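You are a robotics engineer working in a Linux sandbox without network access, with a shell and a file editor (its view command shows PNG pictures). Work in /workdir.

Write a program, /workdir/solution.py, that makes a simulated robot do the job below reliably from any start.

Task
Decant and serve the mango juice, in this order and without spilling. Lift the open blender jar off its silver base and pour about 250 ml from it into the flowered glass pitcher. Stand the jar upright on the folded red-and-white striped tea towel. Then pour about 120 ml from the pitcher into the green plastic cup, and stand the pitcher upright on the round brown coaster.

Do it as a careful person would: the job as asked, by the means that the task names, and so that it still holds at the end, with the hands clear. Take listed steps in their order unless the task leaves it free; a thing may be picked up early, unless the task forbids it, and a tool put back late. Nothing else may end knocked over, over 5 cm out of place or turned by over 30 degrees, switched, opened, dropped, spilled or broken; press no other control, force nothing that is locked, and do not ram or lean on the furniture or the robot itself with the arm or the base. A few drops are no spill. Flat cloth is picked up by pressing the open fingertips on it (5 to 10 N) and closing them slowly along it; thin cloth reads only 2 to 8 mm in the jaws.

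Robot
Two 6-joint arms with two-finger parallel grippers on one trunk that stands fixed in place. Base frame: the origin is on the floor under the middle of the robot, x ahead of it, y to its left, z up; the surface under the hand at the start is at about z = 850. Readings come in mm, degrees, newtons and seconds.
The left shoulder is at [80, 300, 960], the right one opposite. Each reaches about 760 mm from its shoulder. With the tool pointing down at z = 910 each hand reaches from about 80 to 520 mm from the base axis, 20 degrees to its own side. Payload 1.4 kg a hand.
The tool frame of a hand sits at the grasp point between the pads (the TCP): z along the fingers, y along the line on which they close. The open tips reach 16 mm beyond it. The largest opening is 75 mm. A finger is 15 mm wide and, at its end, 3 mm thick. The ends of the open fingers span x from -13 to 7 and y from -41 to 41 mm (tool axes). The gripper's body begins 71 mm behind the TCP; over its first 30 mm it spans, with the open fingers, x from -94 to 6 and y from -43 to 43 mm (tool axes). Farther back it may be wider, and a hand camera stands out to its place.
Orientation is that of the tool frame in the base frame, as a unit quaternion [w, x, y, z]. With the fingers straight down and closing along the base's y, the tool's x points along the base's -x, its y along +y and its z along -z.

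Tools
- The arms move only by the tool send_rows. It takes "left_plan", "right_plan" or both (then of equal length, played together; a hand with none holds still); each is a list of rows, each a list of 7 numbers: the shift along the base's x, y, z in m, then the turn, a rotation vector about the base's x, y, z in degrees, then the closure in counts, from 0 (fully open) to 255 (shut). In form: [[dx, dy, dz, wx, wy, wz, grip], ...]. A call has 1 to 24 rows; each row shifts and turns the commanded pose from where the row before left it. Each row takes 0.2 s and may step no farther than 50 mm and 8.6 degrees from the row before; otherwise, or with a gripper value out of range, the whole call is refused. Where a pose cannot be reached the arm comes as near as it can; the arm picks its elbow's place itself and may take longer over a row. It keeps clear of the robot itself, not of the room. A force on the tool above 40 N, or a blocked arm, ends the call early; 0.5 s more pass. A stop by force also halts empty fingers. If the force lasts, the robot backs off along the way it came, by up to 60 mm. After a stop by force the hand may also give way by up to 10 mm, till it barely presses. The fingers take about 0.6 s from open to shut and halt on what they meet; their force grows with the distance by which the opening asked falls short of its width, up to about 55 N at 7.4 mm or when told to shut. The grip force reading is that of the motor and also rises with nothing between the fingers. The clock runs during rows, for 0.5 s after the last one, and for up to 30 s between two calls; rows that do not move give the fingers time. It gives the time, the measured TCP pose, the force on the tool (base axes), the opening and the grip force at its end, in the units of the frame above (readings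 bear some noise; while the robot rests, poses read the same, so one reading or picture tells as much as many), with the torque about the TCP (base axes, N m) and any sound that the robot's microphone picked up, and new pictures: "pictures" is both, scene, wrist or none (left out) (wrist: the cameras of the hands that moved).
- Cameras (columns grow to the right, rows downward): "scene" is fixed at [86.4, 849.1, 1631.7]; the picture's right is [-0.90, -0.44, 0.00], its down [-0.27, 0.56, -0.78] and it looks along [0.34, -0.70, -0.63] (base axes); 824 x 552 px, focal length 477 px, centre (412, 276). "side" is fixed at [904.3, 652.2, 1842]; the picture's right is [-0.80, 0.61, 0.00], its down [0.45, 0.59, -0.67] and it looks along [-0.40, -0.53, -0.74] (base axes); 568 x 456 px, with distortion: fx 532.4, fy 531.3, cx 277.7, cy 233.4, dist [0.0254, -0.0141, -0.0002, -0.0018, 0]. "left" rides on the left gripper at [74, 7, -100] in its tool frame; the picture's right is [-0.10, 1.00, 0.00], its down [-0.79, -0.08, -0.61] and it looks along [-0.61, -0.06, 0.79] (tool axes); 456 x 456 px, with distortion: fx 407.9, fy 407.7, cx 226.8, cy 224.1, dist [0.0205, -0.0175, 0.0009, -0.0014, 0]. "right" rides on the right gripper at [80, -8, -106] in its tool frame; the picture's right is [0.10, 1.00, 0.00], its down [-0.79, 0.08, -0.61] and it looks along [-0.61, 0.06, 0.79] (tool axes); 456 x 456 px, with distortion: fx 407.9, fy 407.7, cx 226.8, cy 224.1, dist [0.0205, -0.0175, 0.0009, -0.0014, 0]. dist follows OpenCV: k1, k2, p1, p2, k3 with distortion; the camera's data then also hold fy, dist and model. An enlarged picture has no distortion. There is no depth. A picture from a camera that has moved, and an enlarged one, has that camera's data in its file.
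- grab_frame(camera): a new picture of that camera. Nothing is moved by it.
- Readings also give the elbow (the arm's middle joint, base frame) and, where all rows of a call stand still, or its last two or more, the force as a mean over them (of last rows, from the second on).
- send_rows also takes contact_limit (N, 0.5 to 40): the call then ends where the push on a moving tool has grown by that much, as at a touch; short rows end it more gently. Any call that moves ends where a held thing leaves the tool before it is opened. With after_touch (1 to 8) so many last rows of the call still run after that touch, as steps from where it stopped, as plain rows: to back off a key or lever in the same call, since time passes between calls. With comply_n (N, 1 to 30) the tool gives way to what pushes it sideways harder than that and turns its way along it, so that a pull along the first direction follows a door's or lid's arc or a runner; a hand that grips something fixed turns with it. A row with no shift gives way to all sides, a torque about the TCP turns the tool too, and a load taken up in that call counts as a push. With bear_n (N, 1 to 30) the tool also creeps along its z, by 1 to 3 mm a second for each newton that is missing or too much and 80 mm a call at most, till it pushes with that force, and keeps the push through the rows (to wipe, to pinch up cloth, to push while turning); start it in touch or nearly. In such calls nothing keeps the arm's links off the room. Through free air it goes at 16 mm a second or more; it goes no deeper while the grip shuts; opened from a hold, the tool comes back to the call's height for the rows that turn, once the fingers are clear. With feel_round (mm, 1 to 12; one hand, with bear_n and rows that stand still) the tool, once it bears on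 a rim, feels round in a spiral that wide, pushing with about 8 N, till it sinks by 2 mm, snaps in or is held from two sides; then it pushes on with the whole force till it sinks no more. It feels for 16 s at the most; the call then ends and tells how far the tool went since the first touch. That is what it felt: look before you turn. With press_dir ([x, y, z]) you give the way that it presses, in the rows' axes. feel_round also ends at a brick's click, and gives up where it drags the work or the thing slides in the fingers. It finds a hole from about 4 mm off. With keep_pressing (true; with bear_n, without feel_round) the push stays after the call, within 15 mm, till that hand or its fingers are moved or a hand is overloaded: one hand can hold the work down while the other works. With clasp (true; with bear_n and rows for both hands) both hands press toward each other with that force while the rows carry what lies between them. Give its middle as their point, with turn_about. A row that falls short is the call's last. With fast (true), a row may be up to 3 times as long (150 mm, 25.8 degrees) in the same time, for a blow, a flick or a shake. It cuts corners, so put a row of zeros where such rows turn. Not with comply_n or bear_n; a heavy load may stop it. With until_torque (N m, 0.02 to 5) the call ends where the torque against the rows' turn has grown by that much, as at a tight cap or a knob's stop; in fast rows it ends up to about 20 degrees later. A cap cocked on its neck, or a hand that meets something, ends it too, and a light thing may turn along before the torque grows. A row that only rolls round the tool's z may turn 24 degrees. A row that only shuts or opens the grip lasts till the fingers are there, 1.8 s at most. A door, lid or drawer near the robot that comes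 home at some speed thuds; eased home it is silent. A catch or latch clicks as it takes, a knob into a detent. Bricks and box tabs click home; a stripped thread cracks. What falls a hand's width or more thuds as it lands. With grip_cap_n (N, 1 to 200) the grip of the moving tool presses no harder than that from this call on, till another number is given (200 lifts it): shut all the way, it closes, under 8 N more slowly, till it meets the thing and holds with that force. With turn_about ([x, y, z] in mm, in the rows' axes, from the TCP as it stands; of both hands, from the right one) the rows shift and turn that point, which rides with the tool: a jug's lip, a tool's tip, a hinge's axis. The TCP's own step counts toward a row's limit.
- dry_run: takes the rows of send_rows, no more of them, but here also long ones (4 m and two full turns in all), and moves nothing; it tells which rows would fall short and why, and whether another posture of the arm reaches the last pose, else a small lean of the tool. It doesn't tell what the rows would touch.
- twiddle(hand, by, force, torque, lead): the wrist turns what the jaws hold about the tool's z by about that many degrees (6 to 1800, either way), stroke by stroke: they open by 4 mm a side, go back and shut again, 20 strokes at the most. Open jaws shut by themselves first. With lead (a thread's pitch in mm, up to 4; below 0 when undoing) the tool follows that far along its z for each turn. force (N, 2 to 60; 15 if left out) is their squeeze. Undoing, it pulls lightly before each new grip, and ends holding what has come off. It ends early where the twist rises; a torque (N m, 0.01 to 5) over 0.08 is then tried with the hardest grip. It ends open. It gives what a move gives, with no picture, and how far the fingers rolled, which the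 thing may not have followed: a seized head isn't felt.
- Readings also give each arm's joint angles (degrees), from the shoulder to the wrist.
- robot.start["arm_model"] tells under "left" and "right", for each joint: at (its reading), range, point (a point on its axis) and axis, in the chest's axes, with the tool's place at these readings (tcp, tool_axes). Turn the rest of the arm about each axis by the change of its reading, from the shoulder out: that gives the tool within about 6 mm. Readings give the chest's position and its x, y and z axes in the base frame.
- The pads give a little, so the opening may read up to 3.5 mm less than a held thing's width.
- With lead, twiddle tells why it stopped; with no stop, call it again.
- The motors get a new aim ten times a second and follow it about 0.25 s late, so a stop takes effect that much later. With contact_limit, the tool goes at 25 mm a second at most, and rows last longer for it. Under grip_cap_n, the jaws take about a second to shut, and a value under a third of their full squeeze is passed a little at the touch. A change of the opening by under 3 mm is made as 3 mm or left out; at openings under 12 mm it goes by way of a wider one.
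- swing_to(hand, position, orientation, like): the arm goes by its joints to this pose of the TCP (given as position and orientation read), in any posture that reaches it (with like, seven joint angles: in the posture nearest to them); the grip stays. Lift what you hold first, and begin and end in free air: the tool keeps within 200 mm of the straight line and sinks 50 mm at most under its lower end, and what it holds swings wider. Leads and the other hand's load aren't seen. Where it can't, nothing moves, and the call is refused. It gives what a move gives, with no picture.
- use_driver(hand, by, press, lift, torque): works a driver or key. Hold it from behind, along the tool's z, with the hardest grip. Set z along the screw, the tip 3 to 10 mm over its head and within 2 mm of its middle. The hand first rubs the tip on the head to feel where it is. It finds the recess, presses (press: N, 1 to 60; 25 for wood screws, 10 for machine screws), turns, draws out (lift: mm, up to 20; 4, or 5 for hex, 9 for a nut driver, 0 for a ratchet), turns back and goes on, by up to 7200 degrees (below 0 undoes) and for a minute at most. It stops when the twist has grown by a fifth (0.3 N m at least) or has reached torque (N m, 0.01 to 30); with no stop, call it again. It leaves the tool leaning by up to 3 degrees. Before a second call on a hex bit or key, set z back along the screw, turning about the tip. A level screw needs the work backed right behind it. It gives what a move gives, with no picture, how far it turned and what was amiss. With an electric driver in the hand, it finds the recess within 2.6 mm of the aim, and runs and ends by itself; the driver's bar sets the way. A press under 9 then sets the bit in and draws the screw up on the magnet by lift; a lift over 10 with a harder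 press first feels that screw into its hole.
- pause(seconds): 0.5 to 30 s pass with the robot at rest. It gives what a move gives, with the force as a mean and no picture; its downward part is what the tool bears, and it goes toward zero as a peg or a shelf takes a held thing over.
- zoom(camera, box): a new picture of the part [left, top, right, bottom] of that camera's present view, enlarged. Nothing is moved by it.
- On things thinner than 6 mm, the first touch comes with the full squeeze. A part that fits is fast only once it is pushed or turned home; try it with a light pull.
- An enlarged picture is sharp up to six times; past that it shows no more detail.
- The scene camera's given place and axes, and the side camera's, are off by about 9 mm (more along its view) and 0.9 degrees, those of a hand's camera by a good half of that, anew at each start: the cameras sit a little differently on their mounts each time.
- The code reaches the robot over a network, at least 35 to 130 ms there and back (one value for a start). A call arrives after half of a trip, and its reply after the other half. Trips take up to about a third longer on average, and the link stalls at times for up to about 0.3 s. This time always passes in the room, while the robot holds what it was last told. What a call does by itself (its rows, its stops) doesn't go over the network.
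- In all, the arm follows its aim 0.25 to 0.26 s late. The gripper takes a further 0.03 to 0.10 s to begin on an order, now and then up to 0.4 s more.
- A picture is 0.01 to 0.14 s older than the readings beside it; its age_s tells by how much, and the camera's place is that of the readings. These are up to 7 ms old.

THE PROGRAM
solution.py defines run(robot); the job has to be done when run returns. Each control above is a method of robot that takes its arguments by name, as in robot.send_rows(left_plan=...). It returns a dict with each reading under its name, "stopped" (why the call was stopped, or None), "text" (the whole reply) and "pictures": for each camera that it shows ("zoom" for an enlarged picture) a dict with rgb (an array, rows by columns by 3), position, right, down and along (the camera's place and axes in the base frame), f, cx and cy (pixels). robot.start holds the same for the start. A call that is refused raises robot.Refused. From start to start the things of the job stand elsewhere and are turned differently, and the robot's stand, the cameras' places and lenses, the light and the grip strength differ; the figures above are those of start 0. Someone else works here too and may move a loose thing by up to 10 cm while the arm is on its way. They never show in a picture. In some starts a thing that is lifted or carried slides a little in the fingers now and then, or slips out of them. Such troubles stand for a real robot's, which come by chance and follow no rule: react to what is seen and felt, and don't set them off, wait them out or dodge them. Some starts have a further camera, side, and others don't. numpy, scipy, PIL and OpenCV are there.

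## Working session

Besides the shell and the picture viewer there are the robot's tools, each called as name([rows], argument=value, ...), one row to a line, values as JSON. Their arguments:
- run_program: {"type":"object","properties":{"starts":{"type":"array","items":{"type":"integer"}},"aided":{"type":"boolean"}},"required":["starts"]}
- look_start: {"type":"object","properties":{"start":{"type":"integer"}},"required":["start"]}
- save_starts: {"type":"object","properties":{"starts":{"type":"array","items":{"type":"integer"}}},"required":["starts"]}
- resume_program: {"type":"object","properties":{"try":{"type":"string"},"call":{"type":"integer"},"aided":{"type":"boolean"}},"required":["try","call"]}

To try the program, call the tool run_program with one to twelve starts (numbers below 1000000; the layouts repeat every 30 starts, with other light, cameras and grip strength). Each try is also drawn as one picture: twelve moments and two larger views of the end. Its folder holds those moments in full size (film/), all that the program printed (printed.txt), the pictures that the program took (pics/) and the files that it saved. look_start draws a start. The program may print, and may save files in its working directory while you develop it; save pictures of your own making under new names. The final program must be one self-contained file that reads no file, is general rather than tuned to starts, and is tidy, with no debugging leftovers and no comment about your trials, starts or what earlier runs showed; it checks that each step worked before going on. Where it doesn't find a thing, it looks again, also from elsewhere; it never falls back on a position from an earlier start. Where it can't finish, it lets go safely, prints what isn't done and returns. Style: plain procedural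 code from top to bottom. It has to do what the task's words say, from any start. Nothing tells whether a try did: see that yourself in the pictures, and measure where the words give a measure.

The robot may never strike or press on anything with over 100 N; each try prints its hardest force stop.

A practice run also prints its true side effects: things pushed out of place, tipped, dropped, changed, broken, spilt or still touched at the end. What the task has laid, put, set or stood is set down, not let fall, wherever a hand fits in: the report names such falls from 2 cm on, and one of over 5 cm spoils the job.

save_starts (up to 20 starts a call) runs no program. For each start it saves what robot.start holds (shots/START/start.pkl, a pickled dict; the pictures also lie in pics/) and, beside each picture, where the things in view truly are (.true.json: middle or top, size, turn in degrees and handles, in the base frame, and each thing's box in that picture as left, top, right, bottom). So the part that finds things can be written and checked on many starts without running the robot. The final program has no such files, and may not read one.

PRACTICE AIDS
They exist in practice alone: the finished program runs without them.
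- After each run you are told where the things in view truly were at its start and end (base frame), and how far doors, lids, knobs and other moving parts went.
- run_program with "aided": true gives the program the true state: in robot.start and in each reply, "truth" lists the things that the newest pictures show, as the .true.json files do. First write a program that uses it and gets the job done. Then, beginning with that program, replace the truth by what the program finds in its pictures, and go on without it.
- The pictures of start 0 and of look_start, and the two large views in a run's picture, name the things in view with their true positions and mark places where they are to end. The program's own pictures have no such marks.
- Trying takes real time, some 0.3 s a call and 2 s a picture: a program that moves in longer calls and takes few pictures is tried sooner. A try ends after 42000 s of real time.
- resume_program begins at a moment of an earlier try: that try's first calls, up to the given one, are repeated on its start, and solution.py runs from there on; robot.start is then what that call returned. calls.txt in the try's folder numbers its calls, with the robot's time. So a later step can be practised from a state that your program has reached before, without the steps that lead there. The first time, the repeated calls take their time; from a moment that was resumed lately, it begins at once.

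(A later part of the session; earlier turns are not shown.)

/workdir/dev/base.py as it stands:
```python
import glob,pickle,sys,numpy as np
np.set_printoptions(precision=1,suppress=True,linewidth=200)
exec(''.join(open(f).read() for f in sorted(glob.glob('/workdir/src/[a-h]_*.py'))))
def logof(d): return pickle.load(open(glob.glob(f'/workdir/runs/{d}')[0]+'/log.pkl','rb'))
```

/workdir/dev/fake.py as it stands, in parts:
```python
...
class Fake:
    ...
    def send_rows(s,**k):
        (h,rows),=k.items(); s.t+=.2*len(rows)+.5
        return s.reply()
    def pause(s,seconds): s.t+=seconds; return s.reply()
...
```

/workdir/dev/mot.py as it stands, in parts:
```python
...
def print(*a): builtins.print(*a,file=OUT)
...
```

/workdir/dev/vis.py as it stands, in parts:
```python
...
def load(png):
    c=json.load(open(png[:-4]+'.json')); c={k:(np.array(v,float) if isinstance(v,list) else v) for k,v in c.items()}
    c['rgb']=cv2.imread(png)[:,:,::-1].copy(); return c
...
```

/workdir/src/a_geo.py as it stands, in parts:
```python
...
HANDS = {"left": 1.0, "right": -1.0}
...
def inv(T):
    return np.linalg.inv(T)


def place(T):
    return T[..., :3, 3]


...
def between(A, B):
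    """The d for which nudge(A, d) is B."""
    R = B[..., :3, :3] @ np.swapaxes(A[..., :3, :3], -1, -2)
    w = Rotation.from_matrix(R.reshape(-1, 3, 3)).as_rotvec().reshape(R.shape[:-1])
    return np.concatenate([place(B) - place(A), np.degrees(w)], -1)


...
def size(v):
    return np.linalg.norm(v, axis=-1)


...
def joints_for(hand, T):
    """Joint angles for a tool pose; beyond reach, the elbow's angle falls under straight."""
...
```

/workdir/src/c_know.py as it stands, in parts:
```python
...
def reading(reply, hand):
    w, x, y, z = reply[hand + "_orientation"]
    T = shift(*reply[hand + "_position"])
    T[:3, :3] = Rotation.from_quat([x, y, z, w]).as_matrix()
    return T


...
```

```bash
cd /workdir && export OMP_NUM_THREADS=1 && cat > /tmp/a.py <<'EOF'
exec(open('/workdir/dev/base.py').read())
R=[]
for d in sorted(glob.glob('/workdir/runs/013_*')):
    L=pickle.load(open(d+'/log.pkl','rb'))['log']; prev={}
    for e in L:
        if e['m']=='zoom': continue
        r=e['reply']
        if r['stopped']: break
        for h in HANDS:
            C=e['arms'][h]['command']; dd=between(reading(r,h),C); q=np.delete(r[h+'_joint angles'],2)
            if h+'_plan' in e['kw'] and h in prev:
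                R.append((size(dd[:3])-size(prev[h][:3]),size(dd[:3]-prev[h][:3]),size(dd[3:])-size(prev[h][3:]),size(dd[:3]),e['call'],d[-7:],e['stack'][-5:-3],len(e['kw'][h+'_plan']),e['t']-tp))
            prev[h]=dd
        tp=e['t']
for k in range(3):
    for r in sorted(R,key=lambda r:-r[k])[:6]: print(k,np.array(r[:4]),*r[4:])
L=logof('013_start27')['log']
for i in range(120,136): print(L[i]['call'],L[i]['t'],len(L[i].get('kw',{}).get('left_plan',[])),L[i]['real'])
print(L[130]['reply'])
EOF
python /tmp/a.py
```

```text
0 [46.5 47.4  8.9 50. ] 112 _start5 ['grip_and_lift', 'slide'] 4 1.5
0 [46.2 52.3  6.3 49.4] 285 _start0 ['grip_and_lift', 'slide'] 4 1.5
0 [ 44.8  45.1  12.6 103.7] 270 start10 ['tilt_to', 'slide'] 19 4.399999999999977
0 [44.2 57.3  8.1 51.3] 76 _start3 ['grip_and_lift', 'slide'] 4 1.7000000000000028
0 [43.5 44.5  8.2 45.5] 246 _start3 ['grip_and_lift', 'slide'] 4 1.6000000000000227
0 [38.1 52.   8.2 45.5] 132 _start0 ['grip_and_lift', 'slide'] 4 1.5999999999999943
1 [-70.1  70.6 -16.2  52.3] 110 start12 ['travel', 'go'] 16 3.8000000000000114
1 [44.2 57.3  8.1 51.3] 76 _start3 ['grip_and_lift', 'slide'] 4 1.7000000000000028
1 [46.2 52.3  6.3 49.4] 285 _start0 ['grip_and_lift', 'slide'] 4 1.5
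1 [38.1 52.   8.2 45.5] 132 _start0 ['grip_and_lift', 'slide'] 4 1.5999999999999943
1 [35.9 49.3  7.2 42.9] 90 start10 ['grip_and_lift', 'slide'] 4 1.8000000000000114
1 [46.5 47.4  8.9 50. ] 112 _start5 ['grip_and_lift', 'slide'] 4 1.5
2 [ 44.8  45.1  12.6 103.7] 270 start10 ['tilt_to', 'slide'] 19 4.399999999999977
2 [27.9 30.2 10.3 53.4] 155 start10 ['tilt_to', 'slide'] 21 7.199999999999989
2 [ 28.4  29.1   9.5 114.4] 112 start12 ['tilt_to', 'slide'] 17 4.0
2 [22.6 23.7  9.3 55.9] 198 _start0 ['tilt_to', 'slide'] 22 7.300000000000011
2 [16.3 19.1  9.2 57.8] 153 _start3 ['tilt_to', 'slide'] 22 7.5
2 [46.5 47.4  8.9 50. ] 112 _start5 ['grip_and_lift', 'slide'] 4 1.5
121 197.3 5 4.873410224914551
122 197.3 0 1.320704460144043
123 198.8 4 3.8634610176086426
124 200.2 4 3.591723918914795
125 201.6 4 3.548809766769409
126 202.9 4 4.149814605712891
127 205.0 8 6.352247714996338
128 205.0 0 0.80538010597229
129 205.0 0 1.4673724174499512
130 205.0 0 1.008819341659546
131 210.4 17 16.811711072921753
132 212.3 4 27.683711290359497
133 215.3 9 53.76150465011597
134 216.4 3 71.83631467819214
135 219.0 10 14.04849648475647
136 224.0 0 9.888251781463623
{'stopped': 'stopped in row 17 (left hand): the arm was blocked; the commanded pose is now the measured one', 'time_s': 210.4, 'left_position': [667.7, 336.7, 1152.3], 'left_orientation': [0.657, -0.229, 0.698, 0.168], 'left_force': [-10.0, 1.4, -6.0], 'left_moment': [0.1, -0.05, -0.1], 'left_gripper_width': 13.5, 'left_grip_force': 53.1, 'left_joint angles': [5.9, 28.9, 0.0, 68.9, -1.8, 128.3, 7.5], 'left_elbow': [207.0, 284.8, 1191.1], 'right_position': [297.8, -432.4, 1232.9], 'right_orientation': [0.468, 0.112, 0.875, -0.056], 'right_force': [0.3, -0.4, 0.0], 'right_moment': [0.03, 0.03, 0.01], 'right_gripper_width': 75.1, 'right_grip_force':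 0.1, 'right_joint angles': [-39.5, -16.9, 0.0, 70.7, 72.6, 69.1, -14.3], 'right_elbow': [16.0, -264.1, 1212.9], "left joints allow a turn about the tool's z of": [120.0, -110.0], 'chest position': [0.1, 0.1, 960.0], 'chest axes': [[1.0, 0.0001, 0.0], [-0.0001, 1.0, -0.0001], [0.0, 0.0001, 1.0]], 'stops so far': 1, 'stopped in row 17 (left hand)': 'the arm was blocked; the commanded pose is now the measured one', 'truth': [{'name': 'blender jar', 'centre': [710.0, 269.0, 1138.0], 'size': [176.0, 124.0, 232.0], 'yaw': 119.0, 'tilt': 8, 'foot_top_z': [1008.0, 1267.0], 'handles': [[674.0, 336.0, 1181.0]]}, {'name': 'flowered glass pitcher', 'centre': [591.0, 60.0, 958.0], 'size': [169.0, 136.0, 216.0], 'yaw': -173.0, 'tilt': 0, 'foot_top_z': [850.0, 1066.0], 'handles': [[518.0, 51.0, 990.0]]}, {'name': 'folded tea towel', 'centre': [413.0, 502.0, 858.0], 'size': [158.0, 164.0, 17.0], 'yaw': -84.0, 'tilt': 0, 'foot_top_z': [849.0, 867.0]}, {'name': 'plastic cup', 'centre': [412.0, -114.0, 900.0], 'size': [74.0, 72.0, 100.0], 'yaw': -84.0, 'tilt': 0, 'foot_top_z': [850.0, 950.0]}, {'name': 'coaster', 'centre': [386.0, 259.0, 853.0], 'size': [100.0, 100.0, 6.0], 'yaw': -42.0, 'tilt': 0, 'foot_top_z': [850.0, 856.0]}, {'name': 'blender speed dial', 'centre': [695.0, 250.0, 936.0], 'handles': [[684.0, 250.0, 936.0]], 'moves': 'turns', 'axis': [1.0, 0.0, 0.0], 'pivot': [706.0, 250.0, 936.0], 'now': 0.0, 'shut_open': [0.0, 120.0]}, {'name': 'pulse button', 'centre': [703.0, 270.0, 902.0], 'handles': [[700.0, 270.0, 902.0]], 'moves': 'slides', 'axis': [1.0, 0.0, 0.0], 'now': -0.0, 'shut_open': [0.0, 3.0]}, {'name': 'blender base', 'centre': [790.0, 250.0, 931.0], 'size': [165.0, 166.0, 163.0], 'yaw': -90.0, 'tilt': 0, 'foot_top_z': [850.0, 1013.0]}, {'name': 'mango', 'centre': [718.0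, 498.0, 883.0], 'size': [106.0, 72.0, 58.0], 'yaw': -28.0, 'tilt': 0, 'foot_top_z': [854.0, 912.0]}, {'name': 'mango', 'centre': [750.0, 577.0, 884.0], 'size': [108.0, 74.0, 60.0], 'yaw': -20.0, 'tilt': 0, 'foot_top_z': [854.0, 914.0]}, {'name': 'green tray', 'centre': [781.0, 564.0, 864.0], 'size': [350.0, 250.0, 29.0], 'yaw': -115.0, 'tilt': 0, 'foot_top_z': [850.0, 879.0]}, {'name': 'mango', 'centre': [790.0, 651.0, 884.0], 'size': [110.0, 75.0, 61.0], 'yaw': -32.0, 'tilt': 0, 'foot_top_z': [854.0, 915.0]}]}
```

```bash
cd /workdir && export OMP_NUM_THREADS=1 && cat > /tmp/a.py <<'EOF'
exec(open('/workdir/dev/base.py').read())
for run,a,b in (('013_start27',119,136),('013_start3',73,88),('013_start0',129,145),('013_start5',109,123)):
  L=logof(run)['log']; print(run)
  for e in L[a:b]:
    r=e['reply']; t=[t for t in r.get('truth',[]) if t['name']=='blender jar']
    if e['m']!='zoom':
        h=[h for h in HANDS if h+'_plan' in e['kw']][0]; C=e['arms'][h]['command']
        q=np.delete(r[h+'_joint angles'],2)
        print(e['call'],e['stack'][-5:-3],t and (t[0]['centre'],t[0]['tilt'],t[0]['foot_top_z'][0]),r[h+'_position'],r[h+'_moment'],between(reading(r,h),C),joints_for(h,C)-q, 'dq',q+e['off'][h]-e['arms'][h]['aim'])
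EOF
python /tmp/a.py
```

```text
013_start27
120 ['reach_grasp', 'settle'] ([777.0, 270.0, 1116.0], 0, 1000.0) [728.7, 341.6, 1120.9] [-0.02, -0.1, 0.03] [-0.4 -0.1  9.  -0.3 -1.   0.2] [ 0.1 -0.1 -1.   0.4  0.2  0.3] dq [-0.1  0.2  0.1  0.1  0.   0. ]
121 ['grip_and_lift', 'set_jaws'] ([777.0, 271.0, 1117.0], 1, 1000.0) [730.7, 338.4, 1123.5] [-0.33, -0.12, -0.02] [-2.4  3.1  6.4  1.4  0.8  0.5] [-0.  -0.2 -0.9  1.   0.5 -1.8] dq [ 0.   0.3  0.  -0.5 -0.3  2.1]
123 ['grip_and_lift', 'slide'] ([778.0, 269.0, 1118.0], 2, 999.0) [731.9, 337.4, 1128.7] [0.06, -0.29, 0.2] [-2.3  0.4 45.1 -0.6 -6.8  0.1] [-0.  -1.2 -2.4 -3.3  0.2 -0.1] dq [ 0.  -0.3  0.5 -1.3 -0.2  2. ]
124 ['grip_and_lift', 'slide'] ([778.0, 269.0, 1119.0], 2, 999.0) [731.4, 336.9, 1130.8] [0.2, 0.01, 0.09] [ -4.8   0.4  75.7  -2.3 -12.9   0.1] [-0.  -1.9 -3.5 -6.6  0.2  1.4] dq [ 0.  -0.4  0.7 -1.5 -0.1  1.9]
125 ['grip_and_lift', 'slide'] ([777.0, 268.0, 1119.0], 3, 999.0) [731.9, 336.9, 1133.2] [0.49, -0.07, 0.16] [-10.4   0.3 101.9  -3.7 -17.9   0.1] [-0.  -2.9 -4.2 -9.5  0.3  2.6] dq [ 0.  -0.4  0.6 -1.5 -0.2  1.8]
126 ['grip_and_lift', 'slide'] ([777.0, 267.0, 1123.0], 3, 1002.0) [732.9, 335.5, 1139.2] [0.63, -0.04, 0.09] [-18.4   1.7 124.6  -5.1 -22.   -0. ] [ -0.1  -3.9  -4.6 -11.5   0.3   3.9] dq [ 0.1 -0.3  0.2 -2.4 -0.2  1.6]
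127 ['grip_and_lift', 'slide'] ([773.0, 268.0, 1135.0], 5, 1012.0) [729.9, 337.5, 1153.6] [0.73, 0.18, -0.04] [-18.4  -0.1 128.4  -5.9 -23.5  -0.3] [ -0.1  -3.2  -5.8 -12.1   0.2   4.7] dq [ 0.1 -0.9  1.5 -1.7 -0.1  0.8]
131 ['put', 'slide'] ([710.0, 269.0, 1138.0], 8, 1008.0) [667.7, 336.7, 1152.3] [0.1, -0.05, -0.1] [-25.4  -3.7 164.4  -8.5 -32.   -0.5] [  0.4  -6.   -4.4 -18.6   0.5   6.3] dq [-0.2  0.6  1.5  3.1 -0.1 -0.3]
132 ['put', 'slide'] ([714.0, 270.0, 1137.0], 8, 1007.0) [671.4, 337.3, 1152.3] [0.16, 0.09, -0.01] [-21.2  -2.5 132.4  -6.9 -26.7  -0.5] [  0.2  -6.8   0.1 -17.2   0.1   5.2] dq [-0.1  1.5 -2.9  2.3  0.4  0.5]
133 ['approach', 'go'] ([645.0, 247.0, 1067.0], 25, 917.0) [607.4, 312.9, 1100.0] [0.9, 0.0, 0.02] [-23.4  -1.6 193.5 -15.  -40.    0.5] [  0.2 -11.2  -2.6 -21.2   0.4  10. ] dq [-0.1  6.4 -0.2  6.7  0.3 -4.3]
134 ['approach', 'go'] ([679.0, 245.0, 1182.0], 5, 1057.0) [631.9, 309.8, 1196.9] [0.75, 0.45, -0.14] [-21.5   2.2   6.1  -1.2  -0.7  -1.1] [-0.2 -5.8  6.1 -0.2 -1.2  1.5] dq [  0.3   1.   -8.7 -12.1   2.5   2.7]
135 ['approach', 'go'] ([554.0, 219.0, 1243.0], 15, 1104.0) [508.3, 282.1, 1242.1] [0.85, 0.62, -0.12] [-45.6  11.6   3.8  -4.2  -3.4  -3.7] [ -0.6 -12.3   9.4   3.8  -3.2   6.9] dq [  0.8   8.5 -12.2 -18.5   4.   -1.2]
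136 ['move_to_look', 'go'] ([554.0, 218.0, 1242.0], 15, 1104.0) [530.2, -259.8, 1151.0] [0.01, 0.0, -0.03] [ 2.4  4.2 -5.8  0.4  0.9  0.3] [ 0.4  1.  -0.5  0.3 -0.2  0.2] dq [-0.3 -0.6 -0.   0.1 -0.1 -0.5]
013_start3
74 ['grip_and_lift', 'set_jaws'] ([776.0, 222.0, 1116.0], 0, 1000.0) [746.9, 293.7, 1131.1] [-0.16, 0.1, 0.18] [ 1.9  3.7 -5.7  0.3  0.7  0.7] [-0.2  1.  -0.7  0.4  0.5 -0.3] dq [ 0.1 -0.3  0.6 -0.7 -0.6  0.3]
76 ['grip_and_lift', 'slide'] ([776.0, 222.0, 1116.0], 0, 1000.0) [747.1, 293.5, 1133.6] [0.32, 0.09, 0.05] [-6.4 -0.2 50.9 -2.7 -8.7 -0.4] [-0.  -1.6 -2.2 -4.2 -0.2  1.5] dq [ 0.  -0.   0.3 -0.5  0.   0.4]
77 ['grip_and_lift', 'slide'] ([776.0, 222.0, 1117.0], 1, 1000.0) [747.0, 293.4, 1135.5] [0.49, 0.01, 0.08] [-13.3   0.1  83.3  -4.5 -15.3  -0.8] [-0.  -2.6 -2.7 -8.8 -0.3  2.6] dq [ 0.  -0.1 -0.2  0.5  0.   0.7]
78 ['grip_and_lift', 'slide'] ([776.0, 222.0, 1117.0], 1, 1000.0) [747.3, 292.4, 1137.2] [0.51, 0.14, -0.06] [-20.5   1.4 107.8  -6.1 -20.1  -1.3] [ -0.1  -3.5  -3.4 -11.4  -0.4   3.7] dq [ 0.1  0.1 -0.3  0.1  0.   0.7]
79 ['grip_and_lift', 'slide'] ([776.0, 222.0, 1120.0], 0, 1004.0) [747.2, 292.7, 1141.6] [0.72, 0.52, 0.04] [-29.5   1.9 130.8  -7.6 -24.6  -1.8] [ -0.   -4.4  -4.1 -14.   -0.5   4.8] dq [ 0.   0.  -0.3 -0.3  0.   0.7]
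80 ['grip_and_lift', 'slide'] ([775.0, 223.0, 1144.0], 0, 1027.0) [746.2, 294.0, 1164.5] [0.75, 0.26, 0.0] [-31.4   1.1 126.3  -7.5 -24.1  -2. ] [ -0.   -3.9  -4.4 -13.5  -0.5   4.8] dq [ 0.  -0.4 -0.  -0.8  0.   0.7]
84 ['put', 'slide'] ([717.0, 225.0, 1173.0], 1, 1055.0) [687.4, 294.6, 1191.9] [0.82, 0.49, 0.0] [-42.5   2.5 135.4  -8.5 -25.9  -1.9] [  0.3  -5.8  -3.1 -15.   -0.    4.8] dq [-0.2  0.2  0.1 -0.9 -0.2  0.5]
86 ['approach', 'go'] ([579.0, 301.0, 1161.0], 0, 1044.0) [532.6, 356.3, 1179.5] [0.63, 0.74, -0.05] [-23.3  -0.1  95.2  -6.6 -24.9  -2.4] [  0.1  -4.4  -2.8 -14.4  -1.3   4.9] dq [-0.  -0.1  0.1 -0.1 -0.1  0.3]
013_start0
130 ['grip_and_lift', 'set_jaws'] ([776.0, 171.0, 1116.0], 0, 1000.0) [738.7, 242.8, 1137.9] [-0.07, 0.09, 0.12] [ 1.3  3.3 -6.4  0.2  0.6  0.5] [-0.2  0.6  0.2 -0.2  0.3 -0.1] dq [ 0.1  0.2 -0.8  0.7 -0.4  0.3]
132 ['grip_and_lift', 'slide'] ([777.0, 171.0, 1117.0], 0, 1000.0) [738.7, 240.4, 1141.6] [0.2, -0.1, 0.04] [-6.3  2.8 45.  -3.1 -8.4 -0.4] [-0.2 -1.9 -0.9 -5.3 -0.3  1.4] dq [ 0.2  0.3 -1.   0.8  0.1  0.5]
133 ['grip_and_lift', 'slide'] ([777.0, 171.0, 1117.0], 0, 1000.0) [738.9, 240.7, 1142.7] [0.34, 0.14, -0.11] [-12.7   3.2  74.4  -5.4 -14.   -0.9] [-0.2 -2.6 -2.2 -8.3 -0.5  2.4] dq [ 0.2  0.2 -0.6  0.3  0.1  0.8]
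134 ['grip_and_lift', 'slide'] ([777.0, 171.0, 1117.0], 1, 1000.0) [739.3, 241.6, 1144.9] [0.52, 0.19, 0.02] [-20.3   3.4  98.6  -7.3 -18.8  -1.3] [ -0.1  -3.6  -2.7 -11.3  -0.6   3.4] dq [ 0.1  0.3 -0.8  0.4  0.1  0.9]
135 ['grip_and_lift', 'slide'] ([776.0, 171.0, 1123.0], 1, 1005.0) [738.4, 242.5, 1153.0] [0.79, 0.45, 0.02] [-28.3   4.1 117.1  -9.2 -23.2  -2. ] [  0.   -4.4  -2.8 -14.1  -0.8   4.9] dq [ 0.   0.1 -1.6  0.4  0.1  0.5]
136 ['grip_and_lift', 'slide'] ([772.0, 169.0, 1135.0], 2, 1016.0) [737.2, 241.7, 1170.0] [0.83, 0.31, -0.01] [-30.1   5.7 118.3  -9.4 -23.5  -1.9] [ -0.1  -4.   -3.7 -13.8  -0.8   4.9] dq [ 0.1 -0.2 -0.6  0.2  0.1  0.5]
140 ['put', 'slide'] ([715.0, 176.0, 1163.0], 1, 1044.0) [680.0, 246.7, 1197.7] [0.78, 0.43, -0.08] [-40.7   7.4 126.  -10.6 -24.8  -2. ] [  0.2  -6.2  -2.3 -14.6  -0.3   5.1] dq [-0.1  0.7 -0.6 -0.5 -0.1 -0.1]
142 ['approach', 'go'] ([539.0, 229.0, 1146.0], 2, 1028.0) [506.4, 300.2, 1177.7] [0.83, 0.48, -0.02] [-26.    3.3  96.1 -10.  -23.4  -2. ] [  0.1  -4.3  -2.3 -14.9  -0.5   4.9] dq [-0.1  0.2 -0.5 -0.3  0.1  0.1]
145 ['approach', 'go'] ([413.0, 268.0, 1132.0], 2, 1013.0) [380.3, 339.3, 1162.2] [0.76, 0.31, -0.01] [-17.6   0.7  76.9  -9.2 -20.9  -2.2] [  0.1  -2.8  -2.5 -13.3  -0.9   5.3] dq [-0.1 -0.2 -0.3 -0.3  0.3 -0.2]
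013_start5
110 ['grip_and_lift', 'set_jaws'] ([776.0, 171.0, 1116.0], 0, 1000.0) [742.0, 242.0, 1133.8] [0.03, 0.07, 0.05] [-2.   1.7  2.3 -0.  -0.4  0.4] [-0.1 -0.5  0.9 -1.   0.4 -0.3] dq [ 0.   0.5 -0.3  0.5 -0.3  0.3]
112 ['grip_and_lift', 'slide'] ([777.0, 171.0, 1116.0], 0, 1000.0) [742.3, 241.0, 1135.8] [0.22, -0.09, 0.01] [-8.   1.  49.3 -3.1 -8.9 -0.7] [ 0.  -1.8 -1.5 -5.3 -0.4  1.1] dq [-0.   0.1 -0.4  0.6  0.1  0.9]
113 ['grip_and_lift', 'slide'] ([777.0, 171.0, 1116.0], 0, 1000.0) [741.9, 240.9, 1138.1] [0.41, 0.26, 0.01] [-15.6   2.2  80.8  -5.4 -14.9  -1.1] [ 0.  -2.8 -2.8 -8.5 -0.6  2.3] dq [-0.  -0.1 -0.1  0.2  0.   1.1]
114 ['grip_and_lift', 'slide'] ([776.0, 171.0, 1119.0], 1, 1001.0) [741.8, 241.1, 1142.5] [0.6, 0.25, 0.0] [-23.2   3.2 102.3  -7.4 -19.5  -1.7] [  0.   -3.7  -3.2 -11.3  -0.8   3.5] dq [-0.   0.  -0.5  0.1  0.   1. ]
115 ['grip_and_lift', 'slide'] ([776.0, 171.0, 1124.0], 1, 1006.0) [741.8, 241.4, 1149.1] [0.77, 0.3, 0.0] [-32.    4.4 120.5  -9.1 -23.5  -2.4] [  0.   -4.6  -3.2 -13.8  -0.9   4.7] dq [-0.   0.2 -1.3 -0.3  0.   0.9]
116 ['grip_and_lift', 'slide'] ([774.0, 171.0, 1145.0], 1, 1026.0) [739.5, 241.6, 1168.6] [0.77, 0.29, -0.04] [-33.1   5.1 118.7  -9.3 -23.6  -2.3] [  0.   -4.   -3.9 -13.8  -0.8   4.8] dq [-0.  -0.4 -0.6 -0.3 -0.1  0.8]
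120 ['put', 'slide'] ([718.0, 177.0, 1177.0], 1, 1059.0) [683.1, 246.9, 1200.3] [0.85, 0.51, -0.07] [-44.9   7.2 126.6 -10.4 -25.2  -2.4] [  0.3  -6.   -2.6 -14.9  -0.4   4.9] dq [-0.2  0.3 -0.4 -0.8 -0.3  0.5]
122 ['approach', 'go'] ([546.0, 142.0, 1154.0], 2, 1035.0) [520.4, 216.4, 1174.1] [0.89, 0.42, -0.11] [-25.7   8.9  94.5 -13.6 -21.3  -2.6] [ -0.   -4.4  -2.6 -13.9  -1.1   5.4] dq [ 0.2  0.  -0.2 -1.4  0.1 -0. ]
```

```bash
cd /workdir && export OMP_NUM_THREADS=1 && cat > /tmp/a.py <<'EOF'
exec(open('/workdir/dev/base.py').read())
L=logof('013_start27')['log']
rows=L[130]['kw']['left_plan']
open('/workdir/solution.py','w').write(f'''
import numpy as np
ROWS={rows!r}
def show(tag,r):
    t=[t for t in r.get('truth',[]) if t['name']=='blender jar']
    print(tag,r.get('time_s'),r.get('stopped'),r['left_position'],r['left_joint angles'],r['left_force'],r['left_moment'],t and (t[0]['centre'],t[0]['tilt'],t[0]['foot_top_z'][0]))
def run(robot):
    r=robot.grab_frame(camera='scene')
    for k in range(0,17,2):
        r=robot.send_rows(left_plan=ROWS[k:k+2]); show(k,r)
        if r['stopped']: break
    show('pause',robot.pause(seconds=2))
    show('still',robot.send_rows(left_plan=[[0,0,0,0,0,0,255]]*10))
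    print(robot.dry_run(left_plan=[[0,0,1.0,0,0,0,255]])['text'])
    print(robot.dry_run(left_plan=[[0,0,0,0,0,0,255]])['text'])
''')
EOF
python /tmp/a.py
```

```text
(no output)
```

resume_program(try="013_start27", call=130, aided=true)

```text
start 27: the program ran to its end; ended at 212 s after 6 calls; force stops 0; side effects: blender jar is still touched; picture: runs/014_start27/film.png
truly, at the start (base frame, mm): blender jar middle [777.0, 270.0, 1116.0], turned 123.0 degrees; flowered glass pitcher middle [591.0, 60.0, 958.0], turned -173.0 degrees; folded tea towel middle [413.0, 502.0, 858.0], turned -84.0 degrees; plastic cup middle [412.0, -114.0, 900.0], turned -84.0 degrees; coaster middle [386.0, 259.0, 853.0], turned -42.0 degrees; drinking glass middle [640.0, -320.0, 912.0], turned -50.0 degrees; drinking glass middle [625.0, -200.0, 912.0], turned -70.0 degrees; drinking glass middle [650.0, -450.0, 912.0], turned -30.0 degrees; blender speed dial middle [695.0, 250.0, 936.0], turned to 0.0 degrees (shut 0.0, open 120.0); pulse button middle [703.0, 270.0, 902.0], slid to -0.0 (shut 0.0, open 3.0); drinking glass middle [635.0, -80.0, 912.0], turned -90.0 degrees; mango middle [718.0, 498.0, 883.0], turned -28.0 degrees; blender base middle [790.0, 250.0, 931.0], turned -90.0 degrees; right counter cupboard door middle [364.0, -293.0, 485.0], turned to 0.0 degrees (shut 0.0, open 108.0); left counter cupboard door middle [364.0, 193.0, 485.0], turned to 0.0 degrees (shut 0.0, open 108.0); mango middle [750.0, 577.0, 884.0], turned -20.0 degrees
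truly, at the end (base frame, mm): blender jar middle [773.0, 272.0, 1129.0], turned 122.0 degrees; flowered glass pitcher middle [591.0, 60.0, 958.0], turned -173.0 degrees; folded tea towel middle [413.0, 502.0, 858.0], turned -84.0 degrees; plastic cup middle [412.0, -114.0, 900.0], turned -84.0 degrees; coaster middle [386.0, 259.0, 853.0], turned -42.0 degrees; blender speed dial middle [695.0, 250.0, 936.0], turned to 0.0 degrees (shut 0.0, open 120.0); blender base middle [790.0, 250.0, 931.0], turned -90.0 degrees; pulse button middle [703.0, 270.0, 902.0], slid to -0.0 (shut 0.0, open 3.0); mango middle [718.0, 498.0, 883.0], turned -28.0 degrees; mango middle [750.0, 577.0, 884.0], turned -20.0 degrees; green tray middle [781.0, 564.0, 864.0], turned -115.0 degrees; mango middle [790.0, 651.0, 884.0], turned -32.0 degrees
truly, parts that move: blender speed dial turns from 0 (shut) to 120 (open) degrees: 0 at the start, 0 to 0 on the way, 0 at the end; pulse button slides from 0 (shut) to 3 (open) mm: -0 at the start, -0 to -0 on the way, -0 at the end; right counter cupboard door turns from 0 (shut) to 108 (open) degrees: 0 at the start, 0 to 0 on the way, 0 at the end; left counter cupboard door turns from 0 (shut) to 108 (open) degrees: 0 at the start, 0 to 0 on the way, 0 at the end
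0 206.7 stopped in row 2 (left hand): the arm was blocked; the commanded pose is now the measured one [728.4, 338.7, 1141.7] [5.0, 45.5, 0.0, 47.0, 0.0, 127.7, 7.4] [-12.9, 0.5, -8.4] [0.03, -0.23, 0.3] ([773.0, 272.0, 1129.0], 5, 1004.0)
pause 209.2 None [728.7, 339.2, 1140.9] [5.0, 45.5, 0.0, 47.1, 0.0, 127.6, 7.5] [-5.9, 0.6, -2.4] [-0.08, 0.11, 0.18] ([773.0, 272.0, 1129.0], 5, 1004.0)
still 211.8 None [728.8, 339.2, 1140.9] [5.0, 45.5, 0.0, 47.1, 0.0, 127.6, 7.5] [-6.0, 0.7, -3.8] [-0.04, 0.09, 0.13] ([773.0, 272.0, 1129.0], 5, 1004.0)
left hand would fall short: row 1 (row 1: the arm is stretched; short by 957.0 mm and 0.0 degrees; no clear posture reaches the last pose from here)
every row is in reach
```

```bash
cd /workdir && cat > solution.py <<'EOF'
import numpy as np
def show(tag,r):
    t=[t for t in r.get('truth',[]) if t['name']=='blender jar']
    print(tag,r.get('time_s'),(r.get('stopped') or '')[:40],r['left_position'],r['left_joint angles'],r['left_force'],r['left_moment'],t and (t[0]['centre'],t[0]['tilt'],t[0]['foot_top_z'][0]))
    return r['stopped']
def run(robot):
    r=robot.grab_frame(camera='scene')
    show('still',robot.send_rows(left_plan=[[0,0,0,0,0,0,255]]*2))
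    for k in range(8):
        if show(k,robot.send_rows(left_plan=[[-0.001,0,0.002,0,0,0,255]]*2)): break
    print(robot.dry_run(left_plan=[[0,0,1.0,0,0,0,255]])['text'])
EOF
```

```text
(no output)
```

resume_program(try="013_start27", call=130, aided=true)

```text
start 27: the program ran to its end; ended at 214 s after 11 calls; force stops 0; side effects: blender jar is still touched; picture: runs/015_start27/film.png
truly, at the start (base frame, mm): blender jar middle [777.0, 270.0, 1116.0], turned 123.0 degrees; flowered glass pitcher middle [591.0, 60.0, 958.0], turned -173.0 degrees; folded tea towel middle [413.0, 502.0, 858.0], turned -84.0 degrees; plastic cup middle [412.0, -114.0, 900.0], turned -84.0 degrees; coaster middle [386.0, 259.0, 853.0], turned -42.0 degrees; drinking glass middle [640.0, -320.0, 912.0], turned -50.0 degrees; drinking glass middle [625.0, -200.0, 912.0], turned -70.0 degrees; drinking glass middle [650.0, -450.0, 912.0], turned -30.0 degrees; blender speed dial middle [695.0, 250.0, 936.0], turned to 0.0 degrees (shut 0.0, open 120.0); pulse button middle [703.0, 270.0, 902.0], slid to -0.0 (shut 0.0, open 3.0); drinking glass middle [635.0, -80.0, 912.0], turned -90.0 degrees; mango middle [718.0, 498.0, 883.0], turned -28.0 degrees; blender base middle [790.0, 250.0, 931.0], turned -90.0 degrees; right counter cupboard door middle [364.0, -293.0, 485.0], turned to 0.0 degrees (shut 0.0, open 108.0); left counter cupboard door middle [364.0, 193.0, 485.0], turned to 0.0 degrees (shut 0.0, open 108.0); mango middle [750.0, 577.0, 884.0], turned -20.0 degrees
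truly, at the end (base frame, mm): blender jar middle [763.0, 269.0, 1163.0], turned 120.0 degrees; flowered glass pitcher middle [591.0, 60.0, 958.0], turned -173.0 degrees; folded tea towel middle [413.0, 502.0, 858.0], turned -84.0 degrees; plastic cup middle [412.0, -114.0, 900.0], turned -84.0 degrees; coaster middle [386.0, 259.0, 853.0], turned -42.0 degrees; drive coupling middle [790.0, 250.0, 993.0], turned to -0.0 degrees (shut 0.0, open 360.0); safety pin middle [790.0, 212.0, 1000.0], slid to -0.0 (shut 0.0, open 5.0); blender speed dial middle [695.0, 250.0, 936.0], turned to 0.0 degrees (shut 0.0, open 120.0); blender base middle [790.0, 250.0, 931.0], turned -90.0 degrees; pulse button middle [703.0, 270.0, 902.0], slid to -0.0 (shut 0.0, open 3.0); mango middle [718.0, 498.0, 883.0], turned -28.0 degrees; mango middle [750.0, 577.0, 884.0], turned -20.0 degrees; green tray middle [781.0, 564.0, 864.0], turned -115.0 degrees; mango middle [790.0, 651.0, 884.0], turned -32.0 degrees
truly, parts that move: blender speed dial turns from 0 (shut) to 120 (open) degrees: 0 at the start, 0 to 0 on the way, 0 at the end; pulse button slides from 0 (shut) to 3 (open) mm: -0 at the start, -0 to -0 on the way, -0 at the end; right counter cupboard door turns from 0 (shut) to 108 (open) degrees: 0 at the start, 0 to 0 on the way, 0 at the end; left counter cupboard door turns from 0 (shut) to 108 (open) degrees: 0 at the start, 0 to 0 on the way, 0 at the end; drive coupling turns from 0 (shut) to 360 (open) degrees: -0 at the start, -0 to -0 on the way, -0 at the end; safety pin slides from 0 (shut) to 5 (open) mm: -0 at the start, -0 to -0 on the way, -0 at the end
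still 206.2  [730.0, 337.5, 1153.7] [5.1, 45.7, 0.0, 45.3, -0.2, 127.4, 7.7] [-10.2, 1.3, -13.0] [0.72, 0.17, -0.03] ([773.0, 268.0, 1135.0], 5, 1012.0)
0 207.2  [729.5, 337.3, 1155.3] [5.1, 45.9, 0.0, 44.3, 0.9, 127.4, 7.7] [-8.3, 0.7, -13.5] [0.72, 0.19, 0.01] ([772.0, 268.0, 1136.0], 5, 1013.0)
1 208.1  [728.1, 337.5, 1158.5] [5.1, 45.9, 0.0, 43.3, 2.2, 127.4, 7.6] [-21.3, 2.1, -18.5] [0.73, 0.07, -0.03] ([771.0, 268.0, 1140.0], 5, 1015.0)
2 209.0  [727.3, 337.5, 1160.6] [5.1, 45.8, 0.0, 42.9, 2.7, 127.4, 7.6] [-6.6, 0.5, -12.6] [0.72, 0.26, -0.02] ([770.0, 268.0, 1141.0], 5, 1016.0)
3 210.0  [726.3, 337.3, 1163.8] [5.1, 45.8, 0.0, 42.0, 3.7, 127.4, 7.5] [-10.4, 1.5, -14.9] [0.7, 0.2, -0.02] ([769.0, 268.0, 1144.0], 5, 1019.0)
4 210.9  [724.2, 337.9, 1173.4] [5.1, 45.6, 0.0, 40.7, 4.6, 127.4, 7.5] [-10.5, -0.1, -14.9] [0.75, 0.17, 0.0] ([767.0, 268.0, 1154.0], 5, 1031.0)
5 211.8  [722.4, 338.0, 1176.9] [5.1, 45.5, 0.0, 39.9, 5.8, 127.4, 7.5] [-7.1, 0.0, -13.6] [0.78, 0.23, -0.01] ([765.0, 269.0, 1157.0], 5, 1033.0)
6 212.8  [720.5, 337.9, 1182.1] [5.1, 45.5, 0.0, 38.6, 7.1, 127.4, 7.5] [-13.6, 1.1, -15.8] [0.73, 0.25, -0.04] ([763.0, 269.0, 1163.0], 5, 1039.0)
7 213.7  [720.4, 337.8, 1182.9] [5.1, 45.6, 0.0, 38.3, 7.3, 127.5, 7.5] [-1.4, -0.4, -10.6] [0.72, 0.25, -0.08] ([763.0, 269.0, 1163.0], 5, 1039.0)
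left hand would fall short: row 1 (row 1: the arm is stretched; short by 987.0 mm and 0.0 degrees; no clear posture reaches the last pose from here)
```

```bash
cd /workdir && export OMP_NUM_THREADS=1 && cat > /tmp/a.py <<'EOF'
exec(open('/workdir/dev/base.py').read())
L=logof('013_start27')['log']
rows=L[130]['kw']['left_plan']
open('/workdir/solution.py','w').write(f'''
import numpy as np
from scipy.spatial.transform import Rotation as R
ROWS={rows!r}
P=np.array({place(L[126]['arms']['left']['command']).tolist()}); Q=R.from_matrix({L[126]['arms']['left']['command'][:3,:3].tolist()})
def run(robot):
    def go(tag,rows):
        global P,Q
        r=robot.send_rows(left_plan=rows)
        for w in rows: P=P+1000*np.array(w[:3]); Q=R.from_rotvec(np.radians(w[3:6]))*Q
        w,x,y,z=r['left_orientation']; e=np.degrees((Q*R.from_quat([x,y,z,w]).inv()).magnitude())
        t=[t for t in r.get('truth',[]) if t['name']=='blender jar']
        print(tag,r.get('time_s'),(r.get('stopped') or '')[:30],r['left_position'],round(np.linalg.norm(P-r['left_position'])),round(e,1),t and (t[0]['tilt'],t[0]['foot_top_z'][0]))
        if r['stopped']: raise StopIteration
    r=robot.grab_frame(camera='scene')
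    try:
        for k in range(3): go(k,[[-0.001,0,0.002,0,0,0,255]]*4)
        go('a',ROWS[:2]); go('b',ROWS[2:])
        for k in range(4): go('rot',[[0,0,0,0,-2,0,255]]*2)
        go('back',[[0,0,0,0,2,0,255]]*8)
        for k in range(3): go('up',[[-0.01,0,0.015,0,0,0,255]]*2)
        go('down',[[0.01,0,-0.015,0,0,0,255]]*6)
    except StopIteration: pass
''')
EOF
python /tmp/a.py
```

```text
(no output)
```

resume_program(try="013_start27", call=130, aided=true)

```text
start 27: the program ran to its end; ended at 211 s after 5 calls; force stops 0; side effects: blender jar is still touched; picture: runs/016_start27/film.png
truly, at the start (base frame, mm): blender jar middle [777.0, 270.0, 1116.0], turned 123.0 degrees; flowered glass pitcher middle [591.0, 60.0, 958.0], turned -173.0 degrees; folded tea towel middle [413.0, 502.0, 858.0], turned -84.0 degrees; plastic cup middle [412.0, -114.0, 900.0], turned -84.0 degrees; coaster middle [386.0, 259.0, 853.0], turned -42.0 degrees; drinking glass middle [640.0, -320.0, 912.0], turned -50.0 degrees; drinking glass middle [625.0, -200.0, 912.0], turned -70.0 degrees; drinking glass middle [650.0, -450.0, 912.0], turned -30.0 degrees; blender speed dial middle [695.0, 250.0, 936.0], turned to 0.0 degrees (shut 0.0, open 120.0); pulse button middle [703.0, 270.0, 902.0], slid to -0.0 (shut 0.0, open 3.0); drinking glass middle [635.0, -80.0, 912.0], turned -90.0 degrees; mango middle [718.0, 498.0, 883.0], turned -28.0 degrees; blender base middle [790.0, 250.0, 931.0], turned -90.0 degrees; right counter cupboard door middle [364.0, -293.0, 485.0], turned to 0.0 degrees (shut 0.0, open 108.0); left counter cupboard door middle [364.0, 193.0, 485.0], turned to 0.0 degrees (shut 0.0, open 108.0); mango middle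 [750.0, 577.0, 884.0], turned -20.0 degrees
truly, at the end (base frame, mm): blender jar middle [763.0, 274.0, 1132.0], turned 121.0 degrees; flowered glass pitcher middle [591.0, 60.0, 958.0], turned -173.0 degrees; folded tea towel middle [413.0, 502.0, 858.0], turned -84.0 degrees; plastic cup middle [412.0, -114.0, 900.0], turned -84.0 degrees; coaster middle [386.0, 259.0, 853.0], turned -42.0 degrees; drive coupling middle [790.0, 250.0, 993.0], turned to -0.0 degrees (shut 0.0, open 360.0); blender speed dial middle [695.0, 250.0, 936.0], turned to 0.0 degrees (shut 0.0, open 120.0); blender base middle [790.0, 250.0, 931.0], turned -90.0 degrees; pulse button middle [703.0, 269.0, 902.0], slid to -0.0 (shut 0.0, open 3.0); mango middle [718.0, 498.0, 883.0], turned -28.0 degrees; mango middle [750.0, 577.0, 884.0], turned -20.0 degrees; green tray middle [781.0, 564.0, 864.0], turned -115.0 degrees; mango middle [790.0, 651.0, 884.0], turned -32.0 degrees
truly, parts that move: blender speed dial turns from 0 (shut) to 120 (open) degrees: 0 at the start, 0 to 0 on the way, 0 at the end; pulse button slides from 0 (shut) to 3 (open) mm: -0 at the start, -0 to -0 on the way, -0 at the end; right counter cupboard door turns from 0 (shut) to 108 (open) degrees: 0 at the start, 0 to 0 on the way, 0 at the end; left counter cupboard door turns from 0 (shut) to 108 (open) degrees: 0 at the start, 0 to 0 on the way, 0 at the end; drive coupling turns from 0 (shut) to 360 (open) degrees: -0 at the start, -0 to -0 on the way, -0 at the end
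0 206.6  [727.8, 337.3, 1159.9] 132 24.9 (5, 1016.0)
1 207.9  [725.3, 337.9, 1168.2] 132 24.8 (5, 1025.0)
2 209.4  [722.6, 337.6, 1175.7] 132 25.0 (5, 1031.0)
a 210.8 stopped in row 2 (left hand):  [718.9, 339.2, 1148.4] 176 32.9 (11, 999.0)
```

```bash
cd /workdir && python - <<'EOF'
s=open('solution.py').read()
a=s.index("        go('a'"); b=s.index("    except StopIteration")
s=s[:a]+'''        G=255
        go('t',[[-0.0089,0,0.0139,0,0,0,G],[-0.002,-0.0007,0.0016,0,0,0,G]])
        go('in',[[-0.003,0,0.0005,0,0,0,G]]*10)
        for k in range(4): go('r small',[[0,0,0,0,-0.3,0,G]]*2)
        for k in range(2): go('r x',[[0,0,0,-0.35,0,0,G]]*2)
        go('r+',[[0,0,0,0,1.2,0,G]]*2)
        go('r-',[[0,0,0,0,-1.2,0,G]]*2)
        go('r-',[[0,0,0,0,-1.2,0,G]]*2)
        go('r-',[[0,0,0,0,-2.4,0,G]]*2)
        for k in range(3): go('up',[[-0.01,0,0.015,0,0,0,255]]*2)
'''+s[b:]
open('solution.py','w').write(s)
EOF
```

```text
(no output)
```

resume_program(try="013_start27", call=130, aided=true)

```text
start 27: the program ran to its end; ended at 211 s after 5 calls; force stops 0; side effects: blender jar is still touched; picture: runs/017_start27/film.png
truly, at the start (base frame, mm): blender jar middle [777.0, 270.0, 1116.0], turned 123.0 degrees; flowered glass pitcher middle [591.0, 60.0, 958.0], turned -173.0 degrees; folded tea towel middle [413.0, 502.0, 858.0], turned -84.0 degrees; plastic cup middle [412.0, -114.0, 900.0], turned -84.0 degrees; coaster middle [386.0, 259.0, 853.0], turned -42.0 degrees; drinking glass middle [640.0, -320.0, 912.0], turned -50.0 degrees; drinking glass middle [625.0, -200.0, 912.0], turned -70.0 degrees; drinking glass middle [650.0, -450.0, 912.0], turned -30.0 degrees; blender speed dial middle [695.0, 250.0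, 936.0], turned to 0.0 degrees (shut 0.0, open 120.0); pulse button middle [703.0, 270.0, 902.0], slid to -0.0 (shut 0.0, open 3.0); drinking glass middle [635.0, -80.0, 912.0], turned -90.0 degrees; mango middle [718.0, 498.0, 883.0], turned -28.0 degrees; blender base middle [790.0, 250.0, 931.0], turned -90.0 degrees; right counter cupboard door middle [364.0, -293.0, 485.0], turned to 0.0 degrees (shut 0.0, open 108.0); left counter cupboard door middle [364.0, 193.0, 485.0], turned to 0.0 degrees (shut 0.0, open 108.0); mango middle [750.0, 577.0, 884.0], turned -20.0 degrees
truly, at the end (base frame, mm): blender jar middle [762.0, 274.0, 1133.0], turned 121.0 degrees; flowered glass pitcher middle [591.0, 60.0, 958.0], turned -173.0 degrees; folded tea towel middle [413.0, 502.0, 858.0], turned -84.0 degrees; plastic cup middle [412.0, -114.0, 900.0], turned -84.0 degrees; coaster middle [386.0, 259.0, 853.0], turned -42.0 degrees; drive coupling middle [790.0, 250.0, 993.0], turned to -0.0 degrees (shut 0.0, open 360.0); blender speed dial middle [695.0, 250.0, 936.0], turned to 0.0 degrees (shut 0.0, open 120.0); blender base middle [790.0, 250.0, 931.0], turned -90.0 degrees; pulse button middle [703.0, 270.0, 902.0], slid to -0.0 (shut 0.0, open 3.0); mango middle [718.0, 498.0, 883.0], turned -28.0 degrees; mango middle [750.0, 577.0, 884.0], turned -20.0 degrees; green tray middle [781.0, 564.0, 864.0], turned -115.0 degrees; mango middle [790.0, 651.0, 884.0], turned -32.0 degrees
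truly, parts that move: blender speed dial turns from 0 (shut) to 120 (open) degrees: 0 at the start, 0 to 0 on the way, 0 at the end; pulse button slides from 0 (shut) to 3 (open) mm: -0 at the start, -0 to -0 on the way, -0 at the end; right counter cupboard door turns from 0 (shut) to 108 (open) degrees: 0 at the start, 0 to 0 on the way, 0 at the end; left counter cupboard door turns from 0 (shut) to 108 (open) degrees: 0 at the start, 0 to 0 on the way, 0 at the end; drive coupling turns from 0 (shut) to 360 (open) degrees: -0 at the start, -0 to -0 on the way, -0 at the end
0 206.6  [728.3, 337.2, 1158.0] 134 25.0 (5, 1014.0)
1 208.0  [725.5, 337.4, 1169.9] 130 24.7 (5, 1027.0)
2 209.3  [723.7, 338.2, 1173.0] 135 25.2 (5, 1028.0)
t 210.7 stopped in row 2 (left hand):  [717.6, 339.2, 1150.5] 173 31.7 (12, 997.0)
```

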